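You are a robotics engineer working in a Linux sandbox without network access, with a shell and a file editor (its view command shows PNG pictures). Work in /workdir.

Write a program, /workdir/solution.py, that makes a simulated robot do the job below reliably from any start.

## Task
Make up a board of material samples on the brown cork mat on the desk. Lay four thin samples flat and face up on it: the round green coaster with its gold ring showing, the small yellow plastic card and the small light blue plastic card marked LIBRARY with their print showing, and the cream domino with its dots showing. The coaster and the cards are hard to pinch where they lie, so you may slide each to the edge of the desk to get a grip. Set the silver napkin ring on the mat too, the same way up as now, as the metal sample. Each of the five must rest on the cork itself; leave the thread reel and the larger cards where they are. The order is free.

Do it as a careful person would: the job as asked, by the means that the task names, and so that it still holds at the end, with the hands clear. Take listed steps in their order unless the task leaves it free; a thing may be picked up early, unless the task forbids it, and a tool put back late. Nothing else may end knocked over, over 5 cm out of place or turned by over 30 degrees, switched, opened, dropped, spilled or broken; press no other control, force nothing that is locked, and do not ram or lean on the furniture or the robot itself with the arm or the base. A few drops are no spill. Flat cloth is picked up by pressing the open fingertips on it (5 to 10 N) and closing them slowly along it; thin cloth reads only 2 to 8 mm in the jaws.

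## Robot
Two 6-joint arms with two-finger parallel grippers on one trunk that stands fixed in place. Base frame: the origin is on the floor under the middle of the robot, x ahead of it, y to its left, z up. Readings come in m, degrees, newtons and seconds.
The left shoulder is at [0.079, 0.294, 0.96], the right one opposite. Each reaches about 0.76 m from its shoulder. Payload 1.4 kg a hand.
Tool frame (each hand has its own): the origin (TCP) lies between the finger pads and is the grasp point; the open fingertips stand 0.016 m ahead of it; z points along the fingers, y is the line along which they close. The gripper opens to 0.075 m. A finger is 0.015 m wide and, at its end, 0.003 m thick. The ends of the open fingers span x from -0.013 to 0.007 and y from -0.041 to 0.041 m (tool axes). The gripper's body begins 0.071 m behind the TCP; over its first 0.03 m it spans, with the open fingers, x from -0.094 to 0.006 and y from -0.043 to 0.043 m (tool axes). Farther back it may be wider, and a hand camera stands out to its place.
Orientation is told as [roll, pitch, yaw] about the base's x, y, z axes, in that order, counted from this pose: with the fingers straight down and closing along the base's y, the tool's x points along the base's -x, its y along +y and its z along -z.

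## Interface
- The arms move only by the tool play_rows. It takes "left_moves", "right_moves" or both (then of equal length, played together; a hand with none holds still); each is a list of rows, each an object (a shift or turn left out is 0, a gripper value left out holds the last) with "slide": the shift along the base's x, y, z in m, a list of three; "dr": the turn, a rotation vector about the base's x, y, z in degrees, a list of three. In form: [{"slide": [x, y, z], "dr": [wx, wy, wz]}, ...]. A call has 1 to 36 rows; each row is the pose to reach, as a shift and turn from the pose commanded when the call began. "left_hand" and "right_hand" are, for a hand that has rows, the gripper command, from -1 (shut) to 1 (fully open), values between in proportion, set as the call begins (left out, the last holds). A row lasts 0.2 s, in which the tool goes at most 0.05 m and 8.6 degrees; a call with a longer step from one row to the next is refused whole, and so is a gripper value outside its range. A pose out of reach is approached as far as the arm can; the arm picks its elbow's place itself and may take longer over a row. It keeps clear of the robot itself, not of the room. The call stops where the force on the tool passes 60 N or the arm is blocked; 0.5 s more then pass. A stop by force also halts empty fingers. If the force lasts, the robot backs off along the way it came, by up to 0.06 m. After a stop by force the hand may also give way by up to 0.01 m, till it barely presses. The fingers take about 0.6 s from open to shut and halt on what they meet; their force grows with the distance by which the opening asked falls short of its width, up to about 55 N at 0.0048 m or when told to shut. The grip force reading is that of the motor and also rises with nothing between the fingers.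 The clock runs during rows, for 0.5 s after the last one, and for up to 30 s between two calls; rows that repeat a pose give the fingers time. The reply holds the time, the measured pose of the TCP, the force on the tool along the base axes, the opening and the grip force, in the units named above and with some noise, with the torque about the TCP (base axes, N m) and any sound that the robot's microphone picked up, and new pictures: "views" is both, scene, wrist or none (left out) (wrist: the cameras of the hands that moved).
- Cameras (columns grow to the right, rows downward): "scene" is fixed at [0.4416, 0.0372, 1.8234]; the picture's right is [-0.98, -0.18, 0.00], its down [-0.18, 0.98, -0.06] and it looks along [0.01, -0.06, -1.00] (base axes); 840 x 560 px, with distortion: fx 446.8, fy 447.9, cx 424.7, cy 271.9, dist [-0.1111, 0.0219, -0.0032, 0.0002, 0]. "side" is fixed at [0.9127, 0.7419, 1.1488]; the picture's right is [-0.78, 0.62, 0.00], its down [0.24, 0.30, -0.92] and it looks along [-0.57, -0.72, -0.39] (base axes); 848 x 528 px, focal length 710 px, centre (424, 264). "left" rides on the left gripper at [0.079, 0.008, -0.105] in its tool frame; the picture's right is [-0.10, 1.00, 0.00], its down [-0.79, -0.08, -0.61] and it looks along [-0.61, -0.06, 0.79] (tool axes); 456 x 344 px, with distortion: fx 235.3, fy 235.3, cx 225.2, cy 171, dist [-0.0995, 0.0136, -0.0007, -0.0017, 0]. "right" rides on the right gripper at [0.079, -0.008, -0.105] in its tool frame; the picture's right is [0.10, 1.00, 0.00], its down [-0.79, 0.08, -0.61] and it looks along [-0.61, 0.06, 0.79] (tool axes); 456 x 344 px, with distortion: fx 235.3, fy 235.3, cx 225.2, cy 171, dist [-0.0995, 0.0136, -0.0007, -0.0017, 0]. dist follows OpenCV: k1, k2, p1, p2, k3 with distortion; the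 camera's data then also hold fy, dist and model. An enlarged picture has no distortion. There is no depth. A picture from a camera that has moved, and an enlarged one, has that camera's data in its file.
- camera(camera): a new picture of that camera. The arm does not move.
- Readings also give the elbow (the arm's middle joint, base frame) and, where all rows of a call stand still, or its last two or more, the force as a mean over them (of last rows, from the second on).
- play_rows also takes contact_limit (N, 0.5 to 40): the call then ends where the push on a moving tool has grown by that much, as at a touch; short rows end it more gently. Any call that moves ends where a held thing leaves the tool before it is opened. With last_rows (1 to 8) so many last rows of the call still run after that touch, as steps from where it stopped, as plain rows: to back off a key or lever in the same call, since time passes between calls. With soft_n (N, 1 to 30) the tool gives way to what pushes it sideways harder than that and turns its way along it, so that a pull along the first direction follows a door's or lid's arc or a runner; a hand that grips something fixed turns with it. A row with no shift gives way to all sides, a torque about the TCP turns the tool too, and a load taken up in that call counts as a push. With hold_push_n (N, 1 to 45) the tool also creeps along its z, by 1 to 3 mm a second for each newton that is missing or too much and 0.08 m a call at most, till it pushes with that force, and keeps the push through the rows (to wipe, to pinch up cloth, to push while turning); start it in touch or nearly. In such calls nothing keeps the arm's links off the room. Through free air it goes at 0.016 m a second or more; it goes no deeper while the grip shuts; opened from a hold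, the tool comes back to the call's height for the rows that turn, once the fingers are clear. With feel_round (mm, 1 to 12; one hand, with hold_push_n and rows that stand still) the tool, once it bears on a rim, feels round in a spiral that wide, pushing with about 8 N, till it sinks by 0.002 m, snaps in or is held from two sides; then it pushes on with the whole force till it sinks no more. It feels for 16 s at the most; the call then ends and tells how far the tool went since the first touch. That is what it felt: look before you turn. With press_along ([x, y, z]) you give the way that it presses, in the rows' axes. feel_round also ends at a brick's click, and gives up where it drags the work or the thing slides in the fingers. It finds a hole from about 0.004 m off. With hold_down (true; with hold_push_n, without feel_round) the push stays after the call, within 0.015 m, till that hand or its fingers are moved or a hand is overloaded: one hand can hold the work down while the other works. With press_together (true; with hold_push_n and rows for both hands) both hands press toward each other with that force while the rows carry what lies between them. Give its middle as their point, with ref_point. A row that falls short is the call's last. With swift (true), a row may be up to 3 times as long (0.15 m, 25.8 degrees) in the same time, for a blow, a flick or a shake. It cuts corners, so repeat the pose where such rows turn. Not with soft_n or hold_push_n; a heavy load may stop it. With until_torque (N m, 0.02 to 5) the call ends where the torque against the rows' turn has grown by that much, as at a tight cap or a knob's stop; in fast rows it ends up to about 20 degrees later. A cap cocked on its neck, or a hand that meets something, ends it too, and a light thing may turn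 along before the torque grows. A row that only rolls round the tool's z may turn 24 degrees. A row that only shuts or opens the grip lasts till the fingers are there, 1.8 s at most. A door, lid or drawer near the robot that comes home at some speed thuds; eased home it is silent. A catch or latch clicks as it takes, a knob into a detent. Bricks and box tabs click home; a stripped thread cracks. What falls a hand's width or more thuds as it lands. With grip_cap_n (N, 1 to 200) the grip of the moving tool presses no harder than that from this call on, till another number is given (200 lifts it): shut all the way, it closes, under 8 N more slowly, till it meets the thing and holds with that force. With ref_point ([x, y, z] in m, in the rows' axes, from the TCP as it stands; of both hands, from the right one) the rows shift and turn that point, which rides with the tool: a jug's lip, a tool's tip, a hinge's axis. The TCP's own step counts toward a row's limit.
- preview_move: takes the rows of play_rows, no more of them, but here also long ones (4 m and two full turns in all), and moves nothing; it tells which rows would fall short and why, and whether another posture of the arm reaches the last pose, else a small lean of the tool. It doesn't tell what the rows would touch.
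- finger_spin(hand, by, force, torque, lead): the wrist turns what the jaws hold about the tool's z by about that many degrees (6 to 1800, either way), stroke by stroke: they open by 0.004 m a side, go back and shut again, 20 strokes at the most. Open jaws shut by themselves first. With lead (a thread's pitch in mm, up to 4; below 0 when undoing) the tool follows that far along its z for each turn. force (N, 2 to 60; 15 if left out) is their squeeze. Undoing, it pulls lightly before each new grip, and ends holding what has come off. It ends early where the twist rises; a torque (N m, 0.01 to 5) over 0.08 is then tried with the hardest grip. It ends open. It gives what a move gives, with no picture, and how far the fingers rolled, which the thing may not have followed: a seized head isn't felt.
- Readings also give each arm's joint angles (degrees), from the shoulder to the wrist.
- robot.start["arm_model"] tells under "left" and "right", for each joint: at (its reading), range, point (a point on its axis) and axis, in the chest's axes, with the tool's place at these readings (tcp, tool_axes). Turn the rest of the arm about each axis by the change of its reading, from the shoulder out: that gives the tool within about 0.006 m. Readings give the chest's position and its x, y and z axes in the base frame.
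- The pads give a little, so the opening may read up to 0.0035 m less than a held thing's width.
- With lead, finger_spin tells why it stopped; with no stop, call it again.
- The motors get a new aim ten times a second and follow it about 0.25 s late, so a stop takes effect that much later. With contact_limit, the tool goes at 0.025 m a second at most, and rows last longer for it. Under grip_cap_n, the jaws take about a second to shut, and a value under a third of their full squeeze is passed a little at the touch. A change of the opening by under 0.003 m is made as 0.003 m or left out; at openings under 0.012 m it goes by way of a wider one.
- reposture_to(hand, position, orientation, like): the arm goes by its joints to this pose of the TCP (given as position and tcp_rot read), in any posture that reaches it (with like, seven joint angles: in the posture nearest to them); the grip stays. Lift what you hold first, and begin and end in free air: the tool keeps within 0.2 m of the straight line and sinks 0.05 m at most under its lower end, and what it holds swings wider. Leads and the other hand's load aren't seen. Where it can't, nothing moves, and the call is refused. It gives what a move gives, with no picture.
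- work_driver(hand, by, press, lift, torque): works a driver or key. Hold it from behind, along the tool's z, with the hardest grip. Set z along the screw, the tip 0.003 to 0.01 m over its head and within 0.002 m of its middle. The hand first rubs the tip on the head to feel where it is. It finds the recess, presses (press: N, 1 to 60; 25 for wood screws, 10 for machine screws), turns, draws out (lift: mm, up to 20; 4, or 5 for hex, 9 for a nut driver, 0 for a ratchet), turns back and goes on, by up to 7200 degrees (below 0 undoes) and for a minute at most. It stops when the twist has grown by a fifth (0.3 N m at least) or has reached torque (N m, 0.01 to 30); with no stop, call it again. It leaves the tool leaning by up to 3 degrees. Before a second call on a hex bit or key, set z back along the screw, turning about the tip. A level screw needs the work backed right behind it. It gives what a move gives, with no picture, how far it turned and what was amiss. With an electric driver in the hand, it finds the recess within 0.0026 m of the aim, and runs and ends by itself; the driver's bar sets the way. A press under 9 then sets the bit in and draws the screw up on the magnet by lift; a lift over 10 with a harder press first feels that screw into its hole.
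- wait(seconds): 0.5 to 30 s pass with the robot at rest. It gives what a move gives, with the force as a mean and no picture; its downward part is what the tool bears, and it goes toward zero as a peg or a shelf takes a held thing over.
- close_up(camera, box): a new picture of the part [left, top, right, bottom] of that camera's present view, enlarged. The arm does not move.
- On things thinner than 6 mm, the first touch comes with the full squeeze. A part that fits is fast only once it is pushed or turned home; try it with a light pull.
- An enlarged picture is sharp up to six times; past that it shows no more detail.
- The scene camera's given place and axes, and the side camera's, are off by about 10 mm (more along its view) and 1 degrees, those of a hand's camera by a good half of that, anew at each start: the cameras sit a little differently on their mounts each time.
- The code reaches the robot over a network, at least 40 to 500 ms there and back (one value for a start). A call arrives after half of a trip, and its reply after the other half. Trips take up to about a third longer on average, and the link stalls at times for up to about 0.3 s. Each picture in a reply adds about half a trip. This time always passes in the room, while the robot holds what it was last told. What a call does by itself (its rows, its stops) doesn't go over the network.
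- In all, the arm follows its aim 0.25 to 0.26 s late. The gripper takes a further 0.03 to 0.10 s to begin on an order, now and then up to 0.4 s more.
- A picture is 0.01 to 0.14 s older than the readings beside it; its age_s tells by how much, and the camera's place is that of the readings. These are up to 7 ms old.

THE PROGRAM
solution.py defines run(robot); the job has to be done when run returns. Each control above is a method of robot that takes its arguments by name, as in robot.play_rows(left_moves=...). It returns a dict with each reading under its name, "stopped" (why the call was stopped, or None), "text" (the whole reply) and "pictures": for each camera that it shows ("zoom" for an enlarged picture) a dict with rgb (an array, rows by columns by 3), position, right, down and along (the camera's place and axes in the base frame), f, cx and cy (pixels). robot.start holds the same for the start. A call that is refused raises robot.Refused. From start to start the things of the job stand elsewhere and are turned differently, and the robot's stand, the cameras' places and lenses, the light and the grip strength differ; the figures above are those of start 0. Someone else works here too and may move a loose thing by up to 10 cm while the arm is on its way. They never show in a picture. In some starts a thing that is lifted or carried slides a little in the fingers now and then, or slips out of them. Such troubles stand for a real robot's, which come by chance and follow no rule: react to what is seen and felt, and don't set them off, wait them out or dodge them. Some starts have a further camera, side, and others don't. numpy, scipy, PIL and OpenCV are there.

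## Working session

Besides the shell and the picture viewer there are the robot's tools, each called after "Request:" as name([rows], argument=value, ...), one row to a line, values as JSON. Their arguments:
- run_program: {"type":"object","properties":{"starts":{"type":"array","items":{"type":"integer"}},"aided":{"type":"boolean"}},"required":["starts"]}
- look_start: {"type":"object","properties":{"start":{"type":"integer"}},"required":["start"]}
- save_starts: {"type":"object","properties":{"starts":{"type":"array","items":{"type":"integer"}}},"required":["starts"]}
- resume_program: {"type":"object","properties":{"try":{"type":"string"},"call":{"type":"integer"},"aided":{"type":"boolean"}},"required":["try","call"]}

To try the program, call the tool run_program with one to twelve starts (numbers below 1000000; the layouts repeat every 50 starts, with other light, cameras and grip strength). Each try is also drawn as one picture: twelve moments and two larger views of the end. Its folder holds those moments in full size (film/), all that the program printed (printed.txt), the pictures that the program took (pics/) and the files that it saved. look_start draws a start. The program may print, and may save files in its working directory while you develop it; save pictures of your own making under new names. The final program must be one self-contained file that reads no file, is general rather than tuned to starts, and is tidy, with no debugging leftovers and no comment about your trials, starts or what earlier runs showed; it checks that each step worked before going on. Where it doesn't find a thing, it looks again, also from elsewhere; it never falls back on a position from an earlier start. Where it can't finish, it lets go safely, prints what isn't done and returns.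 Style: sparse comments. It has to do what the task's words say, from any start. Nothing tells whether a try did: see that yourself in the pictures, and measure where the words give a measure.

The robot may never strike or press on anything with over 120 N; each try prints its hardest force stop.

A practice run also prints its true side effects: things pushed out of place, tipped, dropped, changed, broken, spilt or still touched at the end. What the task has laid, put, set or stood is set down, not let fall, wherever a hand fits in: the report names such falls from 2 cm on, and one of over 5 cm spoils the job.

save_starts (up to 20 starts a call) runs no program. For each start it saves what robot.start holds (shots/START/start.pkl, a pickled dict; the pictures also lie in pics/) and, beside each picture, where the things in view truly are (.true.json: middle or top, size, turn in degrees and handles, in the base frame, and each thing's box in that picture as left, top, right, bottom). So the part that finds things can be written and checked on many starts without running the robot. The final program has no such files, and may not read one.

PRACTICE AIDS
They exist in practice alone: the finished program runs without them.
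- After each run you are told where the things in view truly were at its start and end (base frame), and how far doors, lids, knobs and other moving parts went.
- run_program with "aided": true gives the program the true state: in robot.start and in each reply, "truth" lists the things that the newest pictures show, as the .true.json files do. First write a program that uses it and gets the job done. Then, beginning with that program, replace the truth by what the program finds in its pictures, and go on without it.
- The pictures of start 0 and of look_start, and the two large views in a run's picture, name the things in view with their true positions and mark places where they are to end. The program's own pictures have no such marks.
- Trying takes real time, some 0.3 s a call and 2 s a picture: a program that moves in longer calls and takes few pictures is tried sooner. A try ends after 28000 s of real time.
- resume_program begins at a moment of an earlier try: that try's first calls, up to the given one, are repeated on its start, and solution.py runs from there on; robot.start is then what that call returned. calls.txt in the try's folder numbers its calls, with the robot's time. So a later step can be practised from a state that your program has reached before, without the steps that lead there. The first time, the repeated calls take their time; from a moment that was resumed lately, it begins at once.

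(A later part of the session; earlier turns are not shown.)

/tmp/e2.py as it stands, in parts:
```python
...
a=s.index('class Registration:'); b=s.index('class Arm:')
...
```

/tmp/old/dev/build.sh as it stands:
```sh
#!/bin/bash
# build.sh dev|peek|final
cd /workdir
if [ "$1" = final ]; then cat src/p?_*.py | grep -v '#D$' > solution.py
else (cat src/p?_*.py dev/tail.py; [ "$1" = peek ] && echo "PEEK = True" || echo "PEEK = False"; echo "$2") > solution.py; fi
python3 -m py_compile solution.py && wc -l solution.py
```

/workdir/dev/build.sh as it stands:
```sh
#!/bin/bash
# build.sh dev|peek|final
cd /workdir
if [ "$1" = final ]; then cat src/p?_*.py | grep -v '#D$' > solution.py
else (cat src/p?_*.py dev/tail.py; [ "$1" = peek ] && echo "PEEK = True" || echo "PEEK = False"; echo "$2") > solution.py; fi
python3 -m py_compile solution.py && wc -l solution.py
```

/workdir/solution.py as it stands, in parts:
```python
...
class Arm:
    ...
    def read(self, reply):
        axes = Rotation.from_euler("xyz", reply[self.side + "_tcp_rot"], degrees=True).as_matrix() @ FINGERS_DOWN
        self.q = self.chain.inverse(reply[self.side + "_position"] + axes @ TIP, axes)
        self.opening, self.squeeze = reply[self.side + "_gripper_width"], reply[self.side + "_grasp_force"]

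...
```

```bash
cd /workdir && cat src/p4_plan.py
```

```text
# ---------------------------------------------------------------- planning

SLACK = 4 * DEG
TOUCH = 30 * DEG  # a pinched thing's slope when its far side meets the mat
LOOSE, WIDE = 0.03, 0.042  # the openings that let a pinched thing slide off the under finger
SKID = 0.006  # how far it runs on as it does
RUN_UP = 0.007  # how far behind a thing the fingertips come down to draw it along
REACH = {"coaster": 0.72, "yellow card": 0.71, "blue card": 0.71, "domino": 0.655, "ring": 0.655}


def combinations(*ranges):
    return [axis.ravel() for axis in np.meshgrid(*ranges, indexing="ij")]


def approach(tip, axes, height=0.05):
    return tip + height * UP - 0.6 * height * axes[..., 2] * [1, 1, 0], axes


def grasp_height(kind, pitch):
    """The fingertips' height over the foot of a thing that is held by its sides."""
    return (0.006 if kind == "ring" else 0.0) + 0.005 * np.cos(pitch)


def inset(desk, kind):
    """How far inside the edge the middle of an overhanging thing is to stay."""
    return 0.38 * extent(kind, desk.things[kind], np.arctan2(desk.inward[1], desk.inward[0]))


def edge_places(desk, kind, step):
    """Poses in which a thing overhangs the edge, the nearest first."""
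    pose = desk.things[kind]
    nearest = pose[:2] - (desk.depth(pose) - inset(desk, kind)) * desk.inward
    asides = sorted(np.arange(-0.24, 0.241, step), key=abs)
    return point(nearest + np.outer(asides, turned(desk.inward, np.pi / 2)), pose[2])


@dataclass
class Hold:
    """How a hand stands to a thing: fingertips at offset and heading at turn in the thing's own axes."""
    kind: str
    offset: np.ndarray
    turn: float
    pitch: float
    roll: float
    score: float
    opening: float = 0.0

    def at(self, pose, z, pitch=None):
        return (point(pose[..., :2] + turned(self.offset, pose[..., 2]), z),
                attitude(pose[..., 2] + self.turn, self.pitch if pitch is None else pitch, self.roll))

    def underside(self):
        """The held thing's lower rim, in tool axes from the fingertips."""
        flat = self.kind in FLAT
        tip, axes = self.at(np.zeros(3), SIZE[self.kind][2] / 2 if flat else grasp_height(self.kind, self.pitch),
                            0.0 if flat else self.pitch)
        return (point(rim(self.kind, count=64), 0.0) - tip) @ axes

    @property
    def ahead(self):
        """How far a pinched thing stands out beyond the fingertips."""
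        return self.underside()[:, 2].max()

    @property
    def bite(self):
        """How far a pinched thing reaches into the jaws."""
        edge = self.underside()
        return -edge[(edge[:, 0] < 0.009) & (edge[:, 0] > edge[:, 2] - 0.008), 2].min(initial=0)

    @property
    def width(self):
        return SIZE[self.kind][2] if self.kind in FLAT else 2 * extent(self.kind, np.zeros(3), self.turn + np.pi / 2)

    def touching(self, pose, level):
        """The hand's pose when the held thing first meets a surface."""
        if self.kind not in FLAT:
            return self.at(pose, level + grasp_height(self.kind, self.pitch))
        tip, axes = self.at(pose, level + self.ahead * np.sin(TOUCH) + self.width / 2 * np.cos(TOUCH), TOUCH)
        return tip + (self.ahead * (1 - np.cos(TOUCH)) + self.width / 2 * np.sin(TOUCH) - SKID) * forward(axes), axes

    def releasing(self, pose, level, pitch, withdrawn=False):
        """The hand's pose with the under fingertip just off the surface, beneath a thing's near side or behind it."""
        tip, axes = self.at(pose, level + (0.009 if withdrawn else 0.007), pitch)
        tip += ((WIDE if withdrawn else LOOSE) / 2 + 0.003) * axes[..., 1] * np.sign(axes[..., 2:, 1])
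        return tip - (SKID + (self.bite + 0.012 if withdrawn else self.bite / 2)) * forward(axes), axes

    def stations(self, pose, pitch):
        """The hand's poses as it sets the thing down on the mat."""
        top = DESK + SIZE["mat"][2]
        releases = [self.releasing(pose, top, pitch, withdrawn) for withdrawn in (False, True) if self.kind in FLAT]
        return [self.touching(pose, top)] + releases


def best_clear(score, room_of, wanted, least, batch=120):
    """The index and worth of the best candidate once the room round it counts too; None if all are too tight."""
    order = np.argsort(-score)[:np.isfinite(score).sum()]
    best = None
    for first in range(0, len(order), batch):
        some = order[first:first + batch]
        if best and best[1] >= score[some[0]]:
            break
        room = room_of(some)
        worth = np.where(room > least, score[some] - np.maximum(1 - room / wanted, 0), -np.inf)
        if worth.max() > (best[1] if best else -np.inf):
            best = some[worth.argmax()], worth.max()
    return best


def strain(arm, tip, axes):
    """A cost for a stretched elbow and a rolled wrist."""
    q = arm.model.joints(tip, axes)
    return 3 * np.maximum(1 - q[..., 2] / (55 * DEG), 0) ** 2 + abs(q[..., 5]) / 4


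def plan_pinch(desk, arm, kind, pose):
    """The best way to take a thing that overhangs the edge by its faces."""
    across = np.arctan2(desk.inward[1], desk.inward[0])
    yaw, pitch, roll, aside = combinations(across + np.arange(-56, 57, 8) * DEG, np.arange(10, 41, 5) * DEG,
                                           [-np.pi / 2, np.pi / 2], np.arange(-0.04, 0.041, 0.005))
    axes, level = attitude(yaw, pitch, roll), attitude(yaw, 0.0, roll)[:, :2].swapaxes(1, 2)
    face = hand_points(0)[0]
    face = face[face[:, 1] == 0]
    standoff = 0.0035 + (face[face[:, 2] > -0.03] @ axes[:, :2].swapaxes(1, 2) @ desk.inward).max(1)
    xy = pose[:2] - np.outer(desk.depth(pose) + standoff, desk.inward) + np.outer(aside, turned(desk.inward, np.pi / 2))
    pad = np.column_stack(combinations(np.linspace(-0.009, 0.007, 5), [0], np.linspace(-0.022, 0, 8)))
    overlap = np.clip(0.3 - distance(kind, pose, xy[:, None] + pad @ level) / 0.004, 0, 1).mean(1)
    lever = turned(pose[:2] - xy, -yaw)
    tips = point(xy, DESK - 0.003)
    behind = tips - 0.05 * forward(axes)
    slack = np.min([arm.slack(tip, axes) for tip in (tips, behind, behind + 0.08 * UP, tips + 0.06 * UP)], 0)
    score = overlap - abs(lever[:, 1]) / 0.08 - pitch / (80 * DEG)
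    score[(slack < SLACK) | (overlap < 0.35)] = -np.inf
    lane = np.linspace(behind, tips, 3)
    best = best_clear(score, lambda i: desk.room(lane[:, i], axes[i], 0.042, (kind,)).min(0), 0.015, 0.003)
    if best is None:
        return None
    i, worth = best
    return Hold(kind, turned(xy[i] - pose[:2], -pose[2]), yaw[i] - pose[2], pitch[i], roll[i], worth)


def plan_grasp(desk, arm, kind, pose, turns, steepest):
    """The best way to take the domino or the ring by its sides."""
    turn, pitch, back = combinations(turns, np.arange(44, steepest + 1, 2) * DEG,
                                     [0] if kind in ROUND else [-0.008, 0, 0.008])
    width = 2 * extent(kind, np.zeros(3), turn + np.pi / 2)
    lead = 0.012 * np.cos(pitch) if kind in ROUND else 0.004 * np.cos(pitch) - back * (width < 0.03)
    offset = lead[:, None] * heading(turn)
    tips = point(pose[:2] + turned(offset, pose[2]), desk.height_at(pose) + grasp_height(kind, pitch))
    axes = attitude(pose[2] + turn, pitch)
    slack = np.minimum(arm.slack(tips, axes), arm.slack(*approach(tips, axes, 0.07)))
    score = -abs(pitch - 62 * DEG) / (40 * DEG) - width / 0.1 - strain(arm, tips, axes) - abs(back) / 0.08
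    score[slack < SLACK] = -np.inf
    skip = (kind, "mat") if desk.height_at(pose) > DESK else (kind,)
    best = best_clear(score, lambda some: np.array([desk.room(tips[i], axes[i], width[i] + 0.018, skip) for i in some]),
                      0.014, 0.001)
    return best and Hold(kind, offset[best[0]], turn[best[0]], pitch[best[0]], 0.0, best[1])


def plan_holds(desk, arm, kind, pose):
    """Ways to pick a thing up; with flatter fingers it can be set down farther out."""
    if kind in FLAT:
        holds = [plan_pinch(desk, arm, kind, pose)]
    else:
        turns = np.arange(0, 360, 6 if kind in ROUND else 90).reshape(4, -1) * DEG
        holds = [plan_grasp(desk, arm, kind, pose, quarter, steepest) for quarter in turns for steepest in (44, 52, 90)]
    return list({hold.score: hold for hold in holds if hold}.values())


def along(stops, step):
    return np.vstack([np.linspace(a, b, 2 + int(norm(b - a) / step)) for a, b in zip(stops, stops[1:])])


def path_gap(desk, kind, stops, skip=()):
    """The least gap to other things on a slide through stops, forgiving those that are tight at its start."""
    poses = along(stops, 0.006)
    lines = [gaps(kind, poses, other, pose) for other, pose in desk.things.items() if other not in (kind, *skip)]
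    lines.append(desk.room_to_clutter(point(rim(kind, poses[:, None]), DESK)).min(1))
    return min((line + np.maximum(0.012 - line[0] - 0.25 * norm(poses - poses[0]), 0)).min() for line in lines)


def plan_press(desk, arm, kind, stops, hooked=False):
    """How the shut fingers can bear on a thing, or hook over its far edge, all along a slide through stops."""
    pose, shift = stops[0], (stops[1] - stops[0])[:2]
    yaw, pitch, roll = combinations(np.arange(-90, 91, 10) * DEG, np.arange(30, 91, 5) * DEG, [-np.pi / 2, 0, np.pi / 2])
    axes = attitude(yaw, pitch, roll)
    if hooked:
        gripping = (roll != 0) & (pitch < 42 * DEG) & (heading(yaw) @ shift < -0.7 * norm(shift))
        edge = 0.5 / (abs(heading(yaw - pose[2])) / SIZE[kind][:2]).max(1)
        lead = (edge[:, None] + 0.01) * heading(yaw)
    else:
        gripping = (roll > 0) | (pitch > 42 * DEG)  # otherwise only the fingers' smooth backs touch
        supported = desk.things["mat"][:2] - pose[:2] if desk.height_at(stops[-1]) > DESK else desk.inward
        spot = 0.012 * (kind in FLAT) * supported / max(norm(supported), 0.05)
        heel = np.where(roll == 0, 0.004 * np.minimum(3 * np.cos(pitch), 1), 0.018 * np.cos(pitch) ** 2)
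        lead = spot + heel[:, None] * heading(yaw)
    tips = point(along(stops, 0.03)[:, None, :2] + lead, desk.height_at(pose) + SIZE[kind][2])
    slack = np.minimum(arm.slack(tips - 0.01 * UP, axes), arm.slack(*approach(tips, axes))).min(0)
    score = -abs(pitch - 70 * DEG) / (50 * DEG) - abs(roll) / 3 - strain(arm, tips, axes).max(0)
    score[(slack < SLACK) | ~gripping] = -np.inf
    best = best_clear(score, lambda i: desk.room(tips[:, i], axes[i], 0, (kind, "mat")).min(0), 0.015, -0.001, 30)
    if best is None:
        return None
    i, worth = best
    return Hold(kind, turned(lead[i], -pose[2]), yaw[i] - pose[2], pitch[i], roll[i], worth)


def plan_rake(desk, arm, kind, stops):
    """How the parted fingertips can stand on the desk behind a thing, to draw it to the next stop."""
    pose, (dx, dy, _) = stops[0], stops[1] - stops[0]
    course = np.arctan2(dy, dx)
    edge = rim(kind, pose, 48)
    inward = np.stack([distance(kind, pose, edge - d) - distance(kind, pose, edge + d) for d in 0.002 * np.eye(2)], -1)
    skew = np.arctan2(*turned(inward, -course).T[::-1])
    aside = turned(edge - pose[:2], -course)[:, 1]
    behind = abs(skew) < 62 * DEG
    i, j, pitch = combinations(np.flatnonzero(behind & (aside > 0.008)), np.flatnonzero(behind & (aside < -0.008)),
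                               np.arange(40, 81, 5) * DEG)
    yaw, opening = np.arctan2(*(edge[i] - edge[j]).T[::-1]) + np.pi / 2, norm(edge[i] - edge[j])
    lead = (edge[i] + edge[j]) / 2 - pose[:2] + (0.003 + SIZE[kind][2] / np.tan(pitch))[:, None] * heading(yaw)
    tips = point(along([pose[:2] - RUN_UP * heading(course), stops[1][:2]], 0.03)[:, None] + lead, DESK)
    axes = attitude(yaw, pitch)
    slack = np.minimum(arm.slack(tips - 0.01 * UP, axes), arm.slack(*approach(tips, axes))).min(0)
    askew = np.maximum(np.minimum(skew[i], skew[j]), -np.maximum(skew[i], skew[j]))
    score = (np.minimum(np.minimum(aside[i], -aside[j]), 0.02) / 0.02 - opening / 0.1 + np.cos(yaw - course + np.pi)
             - np.maximum(askew, 0) / (25 * DEG) - abs(pitch - 70 * DEG) / (70 * DEG) - strain(arm, tips, axes).max(0))
    score[(slack < SLACK) | (askew > 25 * DEG) | (opening > 0.06)] = -np.inf
    best = best_clear(score, lambda some: np.array([desk.room(tips[:, k], axes[k], opening[k], (kind,)).min()
                                                    for k in some]), 0.012, 0.002, 30)
    if best is None:
        return None
    k, worth = best
    return Hold(kind, turned(lead[k], -pose[2]), yaw[k] - pose[2], pitch[k], 0.0, worth, opening[k])


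def plan_slide_to_edge(desk, arm, kind, ways, least):
    """The stops of the best slide to a place where the thing can be pinched, and the first hold that the ways give."""
    pose = desk.things[kind]
    best, plan = least, None
    for end in edge_places(desk, kind, 0.015):
        if 0.85 - norm(end - pose) / 0.6 < best:
            break
        routes = [[pose, end]]
        if path_gap(desk, kind, routes[0]) < 0.008:
            routes += [[pose, np.r_[xy, pose[2]], end] for xy in grid((pose + end)[:2] / 2, 0.09, 0.03)
                       if desk.depth(xy) > 0.03]
        rooms = np.array([path_gap(desk, kind, stops) for stops in routes])
        worth = [-norm(np.diff(stops, axis=0)).sum() / 0.6 - 0.1 * (len(stops) - 2) for stops in routes]
        worth = np.where(rooms > 0.003, worth - np.maximum(1 - rooms / 0.012, 0), -np.inf)
        if worth.max() + 0.85 <= best:
            continue
        pinch = plan_pinch(desk, arm, kind, end)
        if pinch and worth.max() + pinch.score > best:
            stops = routes[worth.argmax()]
            hold = next(filter(None, (way(desk, arm, kind, stops) for way in ways)), None)
            if hold:
                best, plan = worth.max() + pinch.score, (stops[:2] if hold.opening else stops, hold)
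    return plan


def plan_stroke(desk, start, now, goal):
    """The direction and length of a slide's next stroke: short near the goal and near the desk's edge."""
    course = np.arctan2(*(goal - start)[1::-1])
    left, aside = turned(goal - now, -course)
    way = heading(course + np.clip(np.arctan2(aside, left), -25 * DEG, 25 * DEG))
    outward = -way @ desk.inward
    if outward > 0.15:
        left = min(left, (desk.depth(now) - min(desk.depth(goal), 0.02)) / outward)
    longest = min(left - 0.008, (desk.depth(now) - 0.02) / max(outward, 0.3))
    return point(way, 0.0), np.clip(longest, min(left, 0.02), 0.07)


def plan_shift(desk, arm, kind, ends, suits=lambda end: True, skip=(), hooked=False):
    """The stops and the press of a straight slide to the first of some ends that will do."""
    for end in ends:
        stops = [desk.things[kind], end]
        press = path_gap(desk, kind, stops, skip) > 0.002 and suits(end) and plan_press(desk, arm, kind, stops, hooked)
        if press:
            return stops, press
    return None


def plan_nudge(desk, arm, kind):
    """A slide that brings a thing which lies partly on the cork wholly onto it."""
    pose = desk.things[kind]
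    ends = point(grid(pose[:2], 0.15, 0.004), pose[2])
    room = np.min([border(kind, ends, other) if name == "mat" else gaps(kind, ends, name, other)
                   for name, other in desk.things.items() if name != kind], 0)
    order = np.argsort(0.05 * norm(ends - pose) - np.minimum(room, 0.012))
    return plan_shift(desk, arm, kind, ends[order][room[order] > 0.003][:300:3], skip=("mat",))


def plan_anchor(desk, arm, stops):
    """A pose in which the shut fingertips hold the mat down, well aside from the other hand's slide."""
    mat = desk.things["mat"]
    x, y, pitch = combinations(np.linspace(-0.118, 0.118, 21), np.linspace(-0.083, 0.083, 15), [50 * DEG, 70 * DEG])
    tips = point(mat[:2] + turned(np.column_stack([x, y]), mat[2]), DESK + SIZE["mat"][2] + 0.004 * np.cos(pitch))
    axes = attitude(np.arctan2(*(tips - arm.chain.base).T[1::-1]), pitch)
    aside = ((tips[:, 1:2] - np.array(stops)[:, 1]) * arm.outward).min(1)
    score = np.where((aside > 0.1) & (arm.slack(tips, axes) > SLACK), aside / 0.1 - strain(arm, tips, axes), -np.inf)
    best = best_clear(score, lambda i: desk.room(tips[i], axes[i], 0, ("mat",)), 0.012, 0.003)
    return best and (tips[best[0]], axes[best[0]])


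def plan_fetch(desk, arm, kind, hooked):
    """A slide that brings the domino to where it can be grasped."""
    pose = desk.things[kind]
    ends = point(grid(pose[:2], 0.12, 0.03), pose[2])
    ends = ends[(desk.depth(ends) > 0.06) & (norm(ends - pose) > 0.02) & (arm.away(ends) < 0.64)]
    ends = ends[gaps(kind, ends, "mat", desk.things["mat"]) > 0.01]
    ends = ends[np.argsort(norm(ends - pose))]
    return plan_shift(desk, arm, kind, ends, partial(plan_holds, desk, arm, kind), hooked=hooked)


def crowding(room):
    return np.exp(-np.maximum(room, -0.03) / 0.006)


def free_places(desk, kind, yaws, skip):
    """Poses on the cork that are clear of all but the skipped things, and how crowded each is."""
    mat = desk.things["mat"]
    x, y, yaw = combinations(np.linspace(-0.108, 0.108, 37), np.linspace(-0.072, 0.072, 25), yaws)
    poses = point(mat[:2] + turned(np.column_stack([x, y]), mat[2]), yaw)
    rooms = [border(kind, poses, mat) + 0.001, desk.depth(poses) - extent(kind, poses, 0.0) + 0.015]
    rooms += [gaps(kind, poses, other, pose) for other, pose in desk.things.items() if other not in ("mat", kind, *skip)]
    keep = np.min(rooms, 0) > 0.003
    return poses[keep], crowding(np.array(rooms)).sum(0)[keep]


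def reachable_places(desk, arm, hold, step, skip=()):
    """The free places at which an arm can set a held thing down, with their costs and the hand's pitches."""
    flat = hold.kind in FLAT
    poses, cost = free_places(desk, hold.kind, np.arange(-90, 91, step) * DEG - hold.turn, skip)
    pitches = np.zeros(len(poses))
    for pitch in np.array([44, 49, 54]) * DEG if flat else [hold.pitch]:
        slack = [arm.slack(tips + lift * UP, axes) for tips, axes in hold.stations(poses, pitch) for lift in (0, 0.03)]
        pitches[np.min(slack, 0) > SLACK + 3 * DEG] = pitch
    cost += flat * (54 * DEG - pitches) + 0.1 * strain(arm, *hold.stations(poses, 54 * DEG)[flat])
    return poses[pitches > 0], cost[pitches > 0], pitches[pitches > 0]


def foreseen_places(desk, arm, kind, skip):
    """The places that a thing which comes later is likely to have, with their costs."""
    if kind in FLAT and kind not in ROUND and kind in desk.things:
        pinches = [(plan_pinch(desk, arm, kind, end), norm(end - desk.things[kind]))
                   for end in edge_places(desk, kind, 0.06)]
        pinch, _ = max(pinches, key=lambda entry: entry[0].score - entry[1] / 0.6 if entry[0] else -np.inf)
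        if pinch:
            return reachable_places(desk, arm, pinch, 12, skip)[:2]
    poses, cost = free_places(desk, kind, desk.things["mat"][2] + np.array([0] if kind in ROUND else [0, np.pi / 2]), skip)
    return poses, cost + crowding(REACH[kind] + 0.005 - arm.away(poses))


def plan_place(desk, arm, hold, yaw, later):
    """The pose on the mat that leaves most room all round, also for the later things; the hand's pitch; its worth."""
    def costs(kind, layout):
        return options[kind][1] + sum(pressure(kind, other, i) for other, i in layout.items() if other != kind)

    @lru_cache(None)
    def pressure(kind, other, i):
        return crowding(gaps(kind, options[kind][0], other, options[other][0][i]))

    def room(some):
        openings = (LOOSE if hold.kind in FLAT else hold.width + 0.012, LOOSE, WIDE)
        return np.min([desk.room(*station, opening, (hold.kind, "mat"))
                       for station, opening in zip(hold.stations(poses[some], pitches[some]), openings)], 0)

    poses, cost, pitches = reachable_places(desk, arm, hold, 7.5)
    if not len(poses):
        return None
    options = {kind: foreseen_places(desk, other, kind, (hold.kind, *later)) for kind, other in later.items()}
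    options = {kind: option for kind, option in options.items() if len(option[0])}
    options[hold.kind] = poses, cost + 0.03 * np.arccos(np.cos(poses[:, 2] - yaw))
    random, layouts = np.random.default_rng(0), []
    for _ in range(1 + 12 * len(later)):
        layout = {kind: random.integers(len(option[0])) for kind, option in options.items()}
        for kind in 4 * list(random.permutation(list(options))):
            layout[kind] = costs(kind, layout).argmin()
        layouts.append((sum(costs(kind, layout)[i] + options[kind][1][i] for kind, i in layout.items()), layout))
    total, layout = min(layouts, key=lambda entry: entry[0])
    best = best_clear(-2 * costs(hold.kind, layout), room, 0.006, -0.001)
    trace("layout", total / 2, best, {k: options[k][0][i].round(3) for k, i in layout.items()}, level=2)  #D
    if best is None:
        return None
    i, worth = best
    return poses[i], pitches[i], worth + 2 * costs(hold.kind, layout).min() - total


def plan_withdrawal(desk, arm, hold, pose, pitch):
    """The hand's pose behind a released thing, as steep as can be, so that the thing can't ride along."""
    tips, axes = hold.releasing(np.tile(pose, (7, 1)), desk.height_at(pose), np.linspace(pitch, 76 * DEG, 7), True)
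    free = (arm.slack(tips, axes) > SLACK) & (arm.slack(*approach(tips, axes)) > SLACK)
    free &= desk.room(tips, axes, WIDE, ("mat",)) > 0.002
    last = np.cumprod(free[1:]).sum()
    trace("withdrawal", last)  #D
    return tips[last], axes[last]


def plan_delivery(desk, arm, kind, later):
    """The hold and the place that go best together."""
    pose = desk.things[kind]
    plans = [(hold, plan_place(desk, arm, hold, pose[2], later)) for hold in plan_holds(desk, arm, kind, pose)]
    return max((plan for plan in plans if plan[1]), key=lambda plan: plan[0].score + plan[1][2], default=None)


def plan_put_back(desk, arm, hold):
    """The nearest pose in which the held thing would lie level and free."""
    tip, axes = arm.pose
    level = axes @ attitude(0.0, np.arcsin(-axes[2, 2]), hold.roll).T
    yaw = np.arctan2(level[1, 0], level[0, 0]) - hold.turn
    here = tip[:2] - turned(hold.offset, yaw)
    poses = point(grid(here, 0.15, 0.01), yaw)
    rooms = [desk.depth(poses) - 0.05, 0.1 * arm.slack(*hold.touching(poses, DESK)),
             desk.room_to_clutter(point(poses[:, :2], DESK)) - SIZE[hold.kind][0] / 2,
             desk.room(*hold.touching(poses, DESK), hold.width + 0.02, ("mat",))]
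    for other, pose in desk.things.items():
        gap = gaps(hold.kind, poses, other, pose)
        rooms.append(np.maximum(gap, border(hold.kind, poses, pose)) if other == "mat" else gap)
    return poses[(np.minimum(np.min(rooms, 0), 0.01) - 0.05 * norm(poses[:, :2] - here)).argmax()]


def plan_carry(desk, arm, hold, tip, axes):
    """Joint targets that keep a held thing low and over the desk, and clear of what is in the way."""
    start, frame = arm.pose
    turn = rotvec(axes @ frame.T)
    bend = abs(arm.model.joints(tip, axes) - arm.q)[3:5].max()
    count = 4 + int(max(norm(tip - start), 0.2 * norm(turn), 0.6 * bend) / 0.014)
    s = (1 - np.cos(np.linspace(0, np.pi, count)))[:, None] / 2
    frames = Rotation.from_rotvec(s * turn).as_matrix() @ frame
    load = hold.underside()[::2]
    load = np.vstack([load, (load[::2] + load.mean(0)) / 2]) @ frames.swapaxes(1, 2)
    lifts = np.r_[np.arange(0, 0.02, 0.004), np.arange(0.02, 0.09, 0.01)]
    best, plan = np.inf, None
    for bulge in grid(np.zeros(2), 0.6, 0.3) * norm(tip - start):
        tips = start + s * (tip - start) + 2 * s * (1 - s) * point(bulge, 0.0)
        raised = tips + lifts[:, None, None] * UP
        under = raised[:, :, None] + load
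        room = np.minimum(desk.room_to_things(under), under[..., 2] - DESK).min(-1)
        clear = np.minimum(room, desk.room(raised, frames, hold.width)) > 0.012
        lift = lifts[np.minimum((~clear).sum(0), len(lifts) - 1)]
        lift = (lift - 0.7 * np.maximum(norm(tips[:, None] - tips) - 0.02, 0)).max(1)
        path = arm.model.joints(tips + np.outer(lift, UP), frames)
        brink = np.clip(1 - desk.depth(under[0].mean(1)) / 0.05, 0, 2)
        over = desk.room_to_things(point(under[0, ..., :2], DESK), ("mat",)).min(1) < 0
        cost = (norm(np.diff(tips, axis=0)) * (1 + lift / 0.01 + 8 * brink + 2 * over)[1:]).sum()
        if arm.chain.slack(path).min() > 1.5 * DEG and cost < best:
            best, plan = cost, np.vstack([path[:1], path])
    if plan is None:
        raise Setback(f"there is no way to carry the {hold.kind}")
    return plan
```

```bash
cd /workdir && cat src/p5_job.py
```

```text
# ---------------------------------------------------------------- the job

PRESS = 5.0  # newtons on a thing that is slid
RAKE = 3.0  # newtons on the desk behind it
PACE = {"coaster": 0.02, "yellow card": 0.006, "blue card": 0.006, "domino": 0.02}  # of a slide, metres a row
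ROUNDS = 40
PATIENCE = 5  # rounds in a row without a step


class Job:
    def __init__(self, robot):
        self.robot, self.desk = robot, Desk(robot)
        self.arms = [Arm(robot, "left"), Arm(robot, "right")]
        self.tries, self.slides, self.doubted = Counter(), Counter(), {}
        self.latest, self.idle = None, 0

    # Getting about

    def travel(self, arm, goal, opening):
        """Swings the empty hand to goal joints, arching over what is in the way."""
        def path_at(arch, s):
            return arm.q + np.outer(s, goal - arm.q) - np.outer(np.sin(np.pi * s), [0, arch, 0, 0, 0, 0])

        def shortfall(arch):
            s = np.linspace(0, 1, 31)
            tips, axes = arm.model.pose(path_at(arch, s))
            widest = max(opening, arm.opening)
            fingers = tips[:, None] + hand_points(widest)[0] @ axes.swapaxes(1, 2)
            room = np.minimum(self.desk.room(tips, axes, widest), self.desk.room_to_desk(fingers).min(1))
            wanted = np.minimum(0.035, np.minimum(room[0] + 0.1 * s, room[-1] + 0.1 * (1 - s)) - 0.004)
            return max((wanted - room).max(), -arm.chain.slack(path_at(arch, s)).min(), 0)

        arch = 0 if self.desk.clutter is None else min(np.arange(0, 25, 3) * DEG, key=shortfall)
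        trace("travel", arm.side, goal / DEG, "arch", arch / DEG, self.desk.clutter is not None and shortfall(arch), level=1 if self.desk.clutter is not None and shortfall(arch) > 0.003 else 2)  #D
        arm.play(arm.eased(partial(path_at, arch), 0.04), opening)

    def park(self, arm):
        tip, axes = arm.pose
        if tip[2] < DESK + 0.045:
            if abs(axes[2, 1]) > 0.7 and self.desk.depth(tip) < 0.005 and arm.opening > 0.01:
                arm.line(tip - (0.045 + self.desk.depth(tip)) * forward(axes), axes, opening=0.05)
            arm.line(*approach(*arm.pose), step=0.025)
        if abs(arm.q - arm.rest).max() > 4 * DEG:
            self.travel(arm, arm.rest, OPEN)

    def hover(self, arm, kind, tip, axes, opening):
        self.travel(arm, arm.model.joints(tip, axes), opening)
        return self.confirm(self.desk.sight(arm, self.cleared(kind)), kind)

    # Looking

    def cleared(self, kind):
        """Whether the scene camera has shown a thing unmoved since a hand camera cast doubt on its place."""
        return kind in self.doubted and moved_by(kind, self.desk.things[kind], self.doubted[kind]) < 0.002

    def confirm(self, view, kind):
        """A thing's pose as a hand camera shows it; stops the step if the thing seems to have moved."""
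        pose, seen = self.desk.things[kind], self.desk.follow(view, kind)
        if self.desk.agrees(kind, seen) or self.cleared(kind):
            return seen if seen is not None and moved_by(kind, pose, seen) < 0.02 else pose
        self.doubted[kind] = pose
        raise Setback(f"the {kind} isn't where it was")

    def viewpoints(self, arm, targets):
        """Joints from which the hand camera faces one of some map points, with that point's index and distance."""
        yaw, pitch, roll, away, target = combinations(np.arange(-75, 76, 15) * DEG, np.arange(25, 91, 13) * DEG,
                                                      np.arange(-90, 91, 45) * DEG, [0.27, 0.34, 0.42],
                                                      np.arange(len(targets)))
        axes = attitude(yaw, pitch, roll)
        gaze = axes @ arm.model.mount[1] @ [0, -0.35, 0.94]
        tips = point(np.reshape(targets, (-1, 2))[target], DESK) - away[:, None] * gaze - axes @ arm.model.mount[0]
        qs = arm.model.joints(tips, axes)
        usable = (arm.chain.slack(qs) > 8 * DEG) & (tips[:, 2] > DESK + 0.125) & (gaze[:, 2] < -0.6)
        usable &= (tips[:, 1] * arm.outward > -0.12) & (tips[:, 0] > 0.33) & (qs[:, 1] > -115 * DEG)
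        return qs[usable], target[usable], away[usable]

    def register(self, arm):
        """Shows the hand camera the mat and the flat things from many postures."""
        desk = self.desk
        marks = {kind: desk.things[kind] for kind in OUTLINED if kind in desk.things}
        qs, target, away = self.viewpoints(arm, [pose[:2] for kind, pose in marks.items()
                                                 if kind == "mat" or "mat" not in marks or self.arms_for(kind)[0] is arm])
        if not len(qs):
            raise Setback(f"there is nothing to register the {arm.side} arm by")
        arm.model.forget()
        visited = [(away - abs(qs[:, 4:]).sum(1) - 10 * target).argmax()]
        while len(arm.model.fixes) < 8:
            if len(visited) > 16:
                raise Setback(f"the {arm.side} arm couldn't be registered to the desk")
            self.travel(arm, qs[visited[-1]], OPEN)
            arm.mounted = arm.mounted or arm.find_mount()
            desk.sight(arm, sure=True)
            novelty = norm((qs[:, None] - qs[visited]) * [2, 1, 1, 1, 1, 0.7]).min(1)
            visited.append((novelty - 10 * target * (len(arm.model.fixes) < 3)).argmax())
        self.travel(arm, arm.rest, 0)
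        arm.idle_squeeze = arm.squeeze
        desk.survey()
        trace("registered", arm.model.values[:3] * 1000, arm.model.values[3:23] / DEG, arm.model.values[23:] * 1000, abs(arm.model.nearness(arm.model.knots) @ arm.model.pulls).max(), arm.idle_squeeze)  #D
        if any(moved_by(kind, pose, desk.things.get(kind, pose)) > 0.003 for kind, pose in marks.items()):
            raise Setback("things moved while the arm was registered")
        arm.registered = True

    def missing(self):
        return [kind for kind in ("mat",) + SAMPLES if kind not in self.desk.things]

    def search(self, arm):
        """Looks for the missing things with a hand camera."""
        desk = self.desk
        for y, depth in itertools.product(np.array([0.02, 0.24, 0.46]) * arm.outward, (0.08, 0.22)):
            target = np.array([(desk.offset + depth - desk.inward[1] * y) / desk.inward[0], y])
            qs, _, away = self.viewpoints(arm, [target])
            if self.missing() and len(qs):
                steepness = -(arm.model.pose(qs)[1] @ arm.model.mount[1] @ [0, -0.35, 0.94])[:, 2]
                self.travel(arm, qs[(steepness - away - 0.1 * abs(qs[:, 5])).argmax()], 0)
                desk.locate(from_above([desk.sight(arm)]), self.missing())
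                trace("search", self.missing())  #D
        self.park(arm)

    def look(self):
        for arm in self.arms:
            self.park(arm)
        self.desk.survey()
        if self.missing():
            self.desk.survey(0.42)
        for arm in self.arms:
            if not arm.registered:
                self.register(arm)
        for arm in self.arms:
            if self.missing() and self.tries["search"] < 4:
                self.search(arm)
        self.tries["search"] += bool(self.missing())

    # Handling

    def bear_down(self, arm, tip, axes, force):
        arm.reach(tip + 0.008 * UP, axes, within=0.003)
        arm.line(tip, axes, step=0.004)
        arm.play([arm.model.joints(tip, axes)] * 5, push=-force * UP)
        trace("pressed", (arm.pose[0] - tip) * 1000)  #D

    def slide(self, arm, stops, hold, anchor=None):
        """Draws a thing through stops, with the fingertips on it or behind it; the other hand may hold the mat."""
        desk, kind, raking = self.desk, hold.kind, hold.opening > 0
        z = (DESK if raking else max(map(desk.height_at, stops)) + SIZE[kind][2]) + 0.004 * np.cos(hold.pitch)
        force, pace = (RAKE, 0.01) if raking else (PRESS, PACE[kind])
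        aim, axes = hold.at(stops[0], z)
        lead = aim[:2] - stops[0][:2]
        at = aim - raking * RUN_UP * (stops[1] - stops[0]) / norm(stops[1] - stops[0])
        trace("SLIDE", kind, arm.side, np.array(stops)[:, :2].ravel(), np.array([stops[0][2] + hold.turn, hold.pitch, hold.roll]) / DEG, hold.score, hold.opening)  #D
        if anchor:
            self.hover(self.other(arm), "mat", *approach(*anchor), 0)
            self.bear_down(self.other(arm), *anchor, 1.5 * PRESS)
        self.hover(arm, kind, *approach(at, axes), hold.opening)
        self.bear_down(arm, at, axes, force)
        peek(aim)  #D
        if kind in FLAT:
            self.confirm(arm.view(z), kind)
        self.slides[kind] += 1
        now, slip = stops[0], 0
        for start, goal in zip(stops, stops[1:]):
            for _ in range(10):
                way, length = plan_stroke(desk, start, now, goal)
                if slip > 0.012 or length < 0.002:
                    break
                aim = aim + way * length
                arm.line(aim, axes, pace, (at, axes), push=force * (0.3 * way - UP))
                at, reckoned = aim, np.r_[arm.pose[0][:2] - lead, now[2]]
                seen = None
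                if kind in FLAT:
                    seen = follow_outlined(arm.view(z), kind, reckoned, desk.height_at(goal), desk.depth)
                now = reckoned if seen is None else seen
                slip = norm(now[:2] - reckoned[:2])
                trace("slid", (arm.pose[0] - aim) * 1000, "now", (now - goal)[:2] * 1000, (now - goal)[2] / DEG, "slip", slip * 1000 if seen is not None else None)  #D
        peek(aim)  #D
        arm.line(arm.pose[0] + 0.015 * UP, arm.pose[1], step=0.008)

    def pinch(self, arm, hold):
        """Takes an overhanging thing by its faces and tips it up about its far side."""
        rise = hold.bite * np.tan(hold.pitch)
        tip, axes = hold.at(self.desk.things[hold.kind], DESK + (hold.width - rise) / 2)
        behind = tip - min(hold.bite + 0.018, 0.05) * forward(axes)
        snug = rise * np.cos(hold.pitch) + hold.width
        trace("PINCH", hold.kind, arm.side, "depth", self.desk.depth(self.desk.things[hold.kind]), "bite", hold.bite, hold.pitch / DEG, hold.score, arm.model.joints(tip, axes) / DEG)  #D
        self.hover(arm, hold.kind, behind + 0.08 * UP, axes, OPEN)
        arm.reach(behind, axes, within=0.003, opening=snug + 0.026, step=0.02)
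        arm.reach(tip, axes)
        peek(tip)  #D
        lifted = point(tip[:2], DESK + hold.width / 2 + hold.ahead * np.sin(hold.pitch))
        with suppress(Slipped):  # the closing jaws touch the thing off and on
            arm.grip(max(snug + 0.005, 0.013))
        with suppress(Slipped):
            arm.play(arm.straight(arm.pose, (lifted, axes))(np.array([0.6, 0.9, 1, 1, 1])), opening=0)
        peek(tip)  #D
        trace("pinched", arm.opening, arm.squeeze, (arm.pose[0] - lifted) * 1000)  #D
        arm.line(lifted + point(0.02 * self.desk.inward, 0.009), axes)

    def grasp(self, arm, hold):
        """Takes the domino or the ring by its sides."""
        kind = hold.kind
        tip, axes = hold.touching(self.desk.things[kind], self.desk.foot(kind))
        trace("GRASP", kind, arm.side, hold.width, hold.pitch / DEG, hold.score, arm.model.joints(tip, axes) / DEG)  #D
        opening = self.desk.spread(tip, axes, hold)
        seen = self.hover(arm, kind, *approach(tip, axes, 0.07), opening)
        tip[:2] += (seen - self.desk.things[kind])[:2] * (1 if self.cleared(kind) else 0.5)
        arm.reach(tip + (SIZE[kind][2] + 0.004) * UP, axes)
        self.confirm(arm.view(), kind)
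        arm.line(tip, axes, step=0.006, push=-1.2 * (kind == "domino") * UP)
        trace("lowered", (arm.pose[0] - tip) * 1000)  #D
        arm.grip(0)
        peek(tip)  #D
        trace("grasped", arm.opening, arm.squeeze, (arm.pose[0] - tip) * 1000)  #D
        if not -0.006 < arm.opening - hold.width < 0.003:
            arm.grip(opening)
            raise Setback(f"the {kind} wasn't caught squarely")
        arm.line(tip + 0.014 * UP, axes)

    def shift_in_hand(self, view, arm, hold):
        """A pinched thing's pose against where the hold has it, or None if the view doesn't show it there."""
        tip, axes = arm.pose
        level_tip, level_axes = hold.at(np.zeros(3), DESK + hold.width / 2, 0.0)
        levelling = level_axes @ axes.T
        view.origin, view.axes = level_tip + levelling @ (view.origin - tip), levelling @ view.axes
        seen = follow_outlined(view, hold.kind, np.zeros(3), DESK)
        return None if seen is None else seen * [1, 1, hold.kind not in ROUND]

    def carries(self, arm, hold):
        """Whether the thing is in the fingers; a card hardly parts them, so it is looked for unless plainly felt."""
        if arm.opening > hold.width + 0.005:
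            return False
        if hold.width > 0.003:
            return arm.opening > 0.002
        if arm.squeeze > 1.2 * arm.idle_squeeze:
            return True
        seen = self.shift_in_hand(self.desk.enlarged(arm.pose[0][:2], 0.15), arm, hold)
        trace("carries?", arm.squeeze, arm.idle_squeeze, seen)  #D
        if seen is None:
            return arm.squeeze > 1.08 * arm.idle_squeeze
        return norm(seen[:2]) < 0.012 or arm.squeeze > 1.12 * arm.idle_squeeze

    def recheck(self, arm, hold):
        """Looks at the held thing and the mat; True if either has shifted enough to plan afresh."""
        desk = self.desk
        view = desk.enlarged(desk.things["mat"][:2], 0.2)
        shifted = not desk.agrees("mat", desk.follow(view, "mat"))
        if shifted:
            known = dict(desk.things)
            desk.survey()
            desk.things = {kind: desk.things.get(kind, pose) for kind, pose in known.items()}
            shifted = moved_by("mat", known["mat"], desk.things["mat"]) > 0.003
        desk.sight(arm)
        seen = self.shift_in_hand(view, arm, hold) if hold.kind in FLAT else None
        if seen is not None:
            hold.offset, hold.turn = turned(hold.offset - seen[:2], -seen[2]), hold.turn - seen[2]
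            shifted |= moved_by(hold.kind, np.zeros(3), seen) > 0.005
        return shifted

    def carry(self, arm, hold, pose):
        tip, axes = hold.touching(pose, self.desk.height_at(pose))
        arm.play(plan_carry(self.desk, arm, hold, tip + 0.013 * UP, axes))

    def set_down(self, arm, hold, pose, pitch):
        """Lowers the held thing till it touches; a pinched one then slides off the steepened under finger."""
        level = self.desk.height_at(pose)
        tip, axes = hold.touching(pose, level)
        trace("SET", hold.kind, pose, pitch / DEG, arm.model.joints(tip, axes) / DEG)  #D
        arm.reach(tip + 0.008 * UP, axes, within=0.0025)
        arm.line(tip - 0.001 * UP, axes, step=0.004, push=-1.0 * (hold.kind not in FLAT) * UP)
        peek(tip)  #D
        if hold.kind in FLAT:
            arm.grip(hold.width + 0.012)
            arm.line(*hold.releasing(pose, level, pitch), opening=LOOSE, step=0.025)
            trace("  lowered", (arm.pose[0] - hold.releasing(pose, level, pitch)[0]) * 1000)  #D
            peek(tip)  #D
            arm.line(*plan_withdrawal(self.desk, arm, hold, pose, pitch), opening=WIDE, step=0.009)
            peek(tip)  #D
        else:
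            arm.grip(hold.width + 0.003)
            tip = arm.pose[0]
            arm.line(tip + 0.005 * UP, axes)
            arm.line(tip + 0.035 * UP, axes, opening=self.desk.spread(tip, axes, hold))

    def deliver(self, arm, hold, place):
        """Picks a thing up and puts it on the mat; if that fails, it is put down nearby."""
        desk, kind = self.desk, hold.kind
        try:
            (self.pinch if kind in FLAT else self.grasp)(arm, hold)
            del desk.things[kind]
            self.slides[kind] = 0
            for _ in range(4):
                if place is None or not self.carries(arm, hold):
                    break
                with suppress(Slipped):
                    self.carry(arm, hold, place[0])
                    if not self.recheck(arm, hold) and self.carries(arm, hold):
                        return self.set_down(arm, hold, *place[:2])
                    place = plan_place(desk, arm, hold, place[0][2], self.later(kind))
            raise Setback(f"the {kind} didn't get to the mat")
        except (Setback, self.robot.Refused):
            if self.carries(arm, hold):
                desk.things.pop(kind, None)
                pose = plan_put_back(desk, arm, hold)
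                trace("PUT DOWN", pose)  #D
                with suppress(Setback):
                    self.carry(arm, hold, pose)
                self.set_down(arm, hold, pose, 45 * DEG)
            raise

    # Choosing

    def arms_for(self, kind):
        """The arms that may reach a thing, the nearer one first."""
        away = [norm(self.desk.things[kind][:2] - arm.chain.base[:2]) for arm in self.arms]
        return [self.arms[i] for i in np.argsort(away) if away[i] <= max(min(away), REACH[kind])]

    def other(self, arm):
        return self.arms[arm is self.arms[0]]

    def pending(self):
        return [kind for kind in SAMPLES if not self.desk.on_cork(kind)]

    def later(self, kind):
        """The other things that still need a place, each with the arm that is likely to bring it."""
        return {other: self.arms_for(other)[0] if other in self.desk.things else self.arms[0]
                for other in self.pending() if other != kind}

    def next_step(self, arm, kind, least):
        """What an arm can do to bring a thing nearer its place, as a function; None if nothing."""
        desk, pose = self.desk, self.desk.things[kind]
        astride = kind != "ring" and gaps(kind, pose, "mat", desk.things["mat"]) < -0.015
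        slide = astride and plan_nudge(desk, arm, kind)
        if not slide and desk.on_cork(kind):
            return None
        if not slide and (kind not in FLAT or desk.depth(pose) < inset(desk, kind) + 0.002 + 0.002 * self.slides[kind]):
            delivery = plan_delivery(desk, arm, kind, self.later(kind))
            if delivery:
                return partial(self.deliver, arm, *delivery)
        if not slide and kind in FLAT:
            ways = (plan_press, plan_rake) if self.slides[kind] % 3 == 2 else (plan_rake, plan_press)
            slide = plan_slide_to_edge(desk, arm, kind, ways, least)
        if not slide and kind == "domino":
            hooked = self.slides[kind] % 2 == 0
            slide = plan_fetch(desk, arm, kind, hooked) or plan_fetch(desk, arm, kind, not hooked)
        if not slide or gaps(kind, pose, "mat", desk.things["mat"]) > -0.002:
            return slide and partial(self.slide, arm, *slide)
        anchor = plan_anchor(desk, self.other(arm), slide[0])
        return anchor and partial(self.slide, arm, *slide, anchor)

    def advance(self):
        """Takes one step with a thing that isn't in place, or only just, if there is one to take.

        Flat things go first, and of those the ones with a good way to the edge.
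        """
        desk = self.desk
        wanting = self.pending() or [kind for kind in FLAT if not desk.on_cork(kind, 0.001) and not self.slides[kind]]
        seen = [kind for kind in wanting if {kind, "mat"} <= desk.things.keys()]
        choices = [(kind, self.arms_for(kind)[0], 0.0) for kind in seen if kind in FLAT]
        choices += [(kind, arm, -np.inf) for kind in seen for arm in self.arms_for(kind)]
        choices.sort(key=lambda choice: (self.tries[choice[0]] // 5, choice[0] != self.latest))
        for kind, arm, least in choices:
            step = self.next_step(arm, kind, least)
            if step:
                self.tries[kind] += 1
                self.latest, self.idle = kind, 0
                return step()
            trace("NO STEP", kind, arm.side, least)  #D

    def work(self):
        for turn in range(ROUNDS + 1):
            if self.idle == PATIENCE:
                break
            self.idle += 1
            try:
                self.look()
                if turn < ROUNDS:
                    self.advance()
                if self.idle and not self.pending():
                    break
            except (Setback, self.robot.Refused) as setback:
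                trace("SETBACK", setback)  #D
                print(f"Looking again: {setback}.")
        for kind in self.pending():
            print(f"Not done: the {kind} " + ("isn't in place on the mat." if kind in self.desk.things else "wasn't found."))


def run(robot):
    Job(robot).work()
```

```bash
cd /workdir && cp -r src /tmp/src_030 && dev/build.sh final && grep -n -i -E "trace|peek|truth|open\(|pickle|#D|start [0-9]" solution.py; python3 -m pyflakes solution.py 2>&1 | head; awk 'length>125' solution.py | wc -l; python3 - <<'E'
import ast,re
src=open('solution.py').read()
t=ast.parse(src)
names=[]
for n in ast.walk(t):
    if isinstance(n,(ast.FunctionDef,ast.ClassDef)): names.append(n.name)
for n in t.body:
    if isinstance(n,ast.Assign):
        for x in ast.walk(n):
            if isinstance(x,ast.Name) and isinstance(x.ctx,ast.Store): names.append(x.id)
    if isinstance(n,(ast.Import,ast.ImportFrom)):
        names+= [a.asname or a.name for a in n.names]
for n in sorted(set(names)):
    if len(re.findall(r'\b'+n+r'\b',src))<2: print('unused',n)
# unused locals
for f in ast.walk(t):
    if isinstance(f,ast.FunctionDef):
        st={x.id for x in ast.walk(f) if isinstance(x,ast.Name) and isinstance(x.ctx,ast.Store)}|{a.arg for a in f.args.args}
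        ld={x.id for x in ast.walk(f) if isinstance(x,ast.Name) and isinstance(x.ctx,ast.Load)}
        u=st-ld-{'_','self'}
        if u: print(f.name,u)
# attributes stored never loaded
st={x.attr for x in ast.walk(t) if isinstance(x,ast.Attribute) and isinstance(x.ctx,ast.Store)}
ld={x.attr for x in ast.walk(t) if isinstance(x,ast.Attribute) and isinstance(x.ctx,ast.Load)}
print('attrs',st-ld)
E
grep -n '#' solution.py
```

```text
1820 solution.py
python3.13: No module named pyflakes
0
attrs set()
20:DESK = 0.735  # the desk top in the map frame; its height for each arm is found by sight
46:# ---------------------------------------------------------------- geometry
114:# ---------------------------------------------------------------- pictures
274:# ---------------------------------------------------------------- finding things
475:# ---------------------------------------------------------------- the arms
479:STIFFNESS = np.array([80, 80, 80, 10, 10, 10])  # of the joints, N m per radian
480:FRICTION = np.array([[0.19, 0.02, 0.16, 0.14, 0.31, 0.19], [0, 0.078, 0.04, 0.16, 0, 0]]) * DEG  # lag, and per N m
482:PLATE = np.array([0.158, 0.431, 0.027])  # half the size of the plate that the arms stand on
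803:# ---------------------------------------------------------------- the desk
1011:# ---------------------------------------------------------------- planning
1014:TOUCH = 30 * DEG  # a pinched thing's slope when its far side meets the mat
1015:LOOSE, WIDE = 0.03, 0.042  # the openings that let a pinched thing slide off the under finger
1016:SKID = 0.006  # how far it runs on as it does
1017:RUN_UP = 0.007  # how far behind a thing the fingertips come down to draw it along
1201:        gripping = (roll > 0) | (pitch > 42 * DEG)  # otherwise only the fingers' smooth backs touch
1460:# ---------------------------------------------------------------- the job
1462:PRESS = 5.0  # newtons on a thing that is slid
1463:RAKE = 3.0  # newtons on the desk behind it
1464:PACE = {"coaster": 0.02, "yellow card": 0.006, "blue card": 0.006, "domino": 0.02}  # of a slide, metres a row
1466:PATIENCE = 5  # rounds in a row without a step
1476:    # Getting about
1508:    # Looking
1589:    # Handling
1638:        with suppress(Slipped):  # the closing jaws touch the thing off and on
1744:    # Choosing
```

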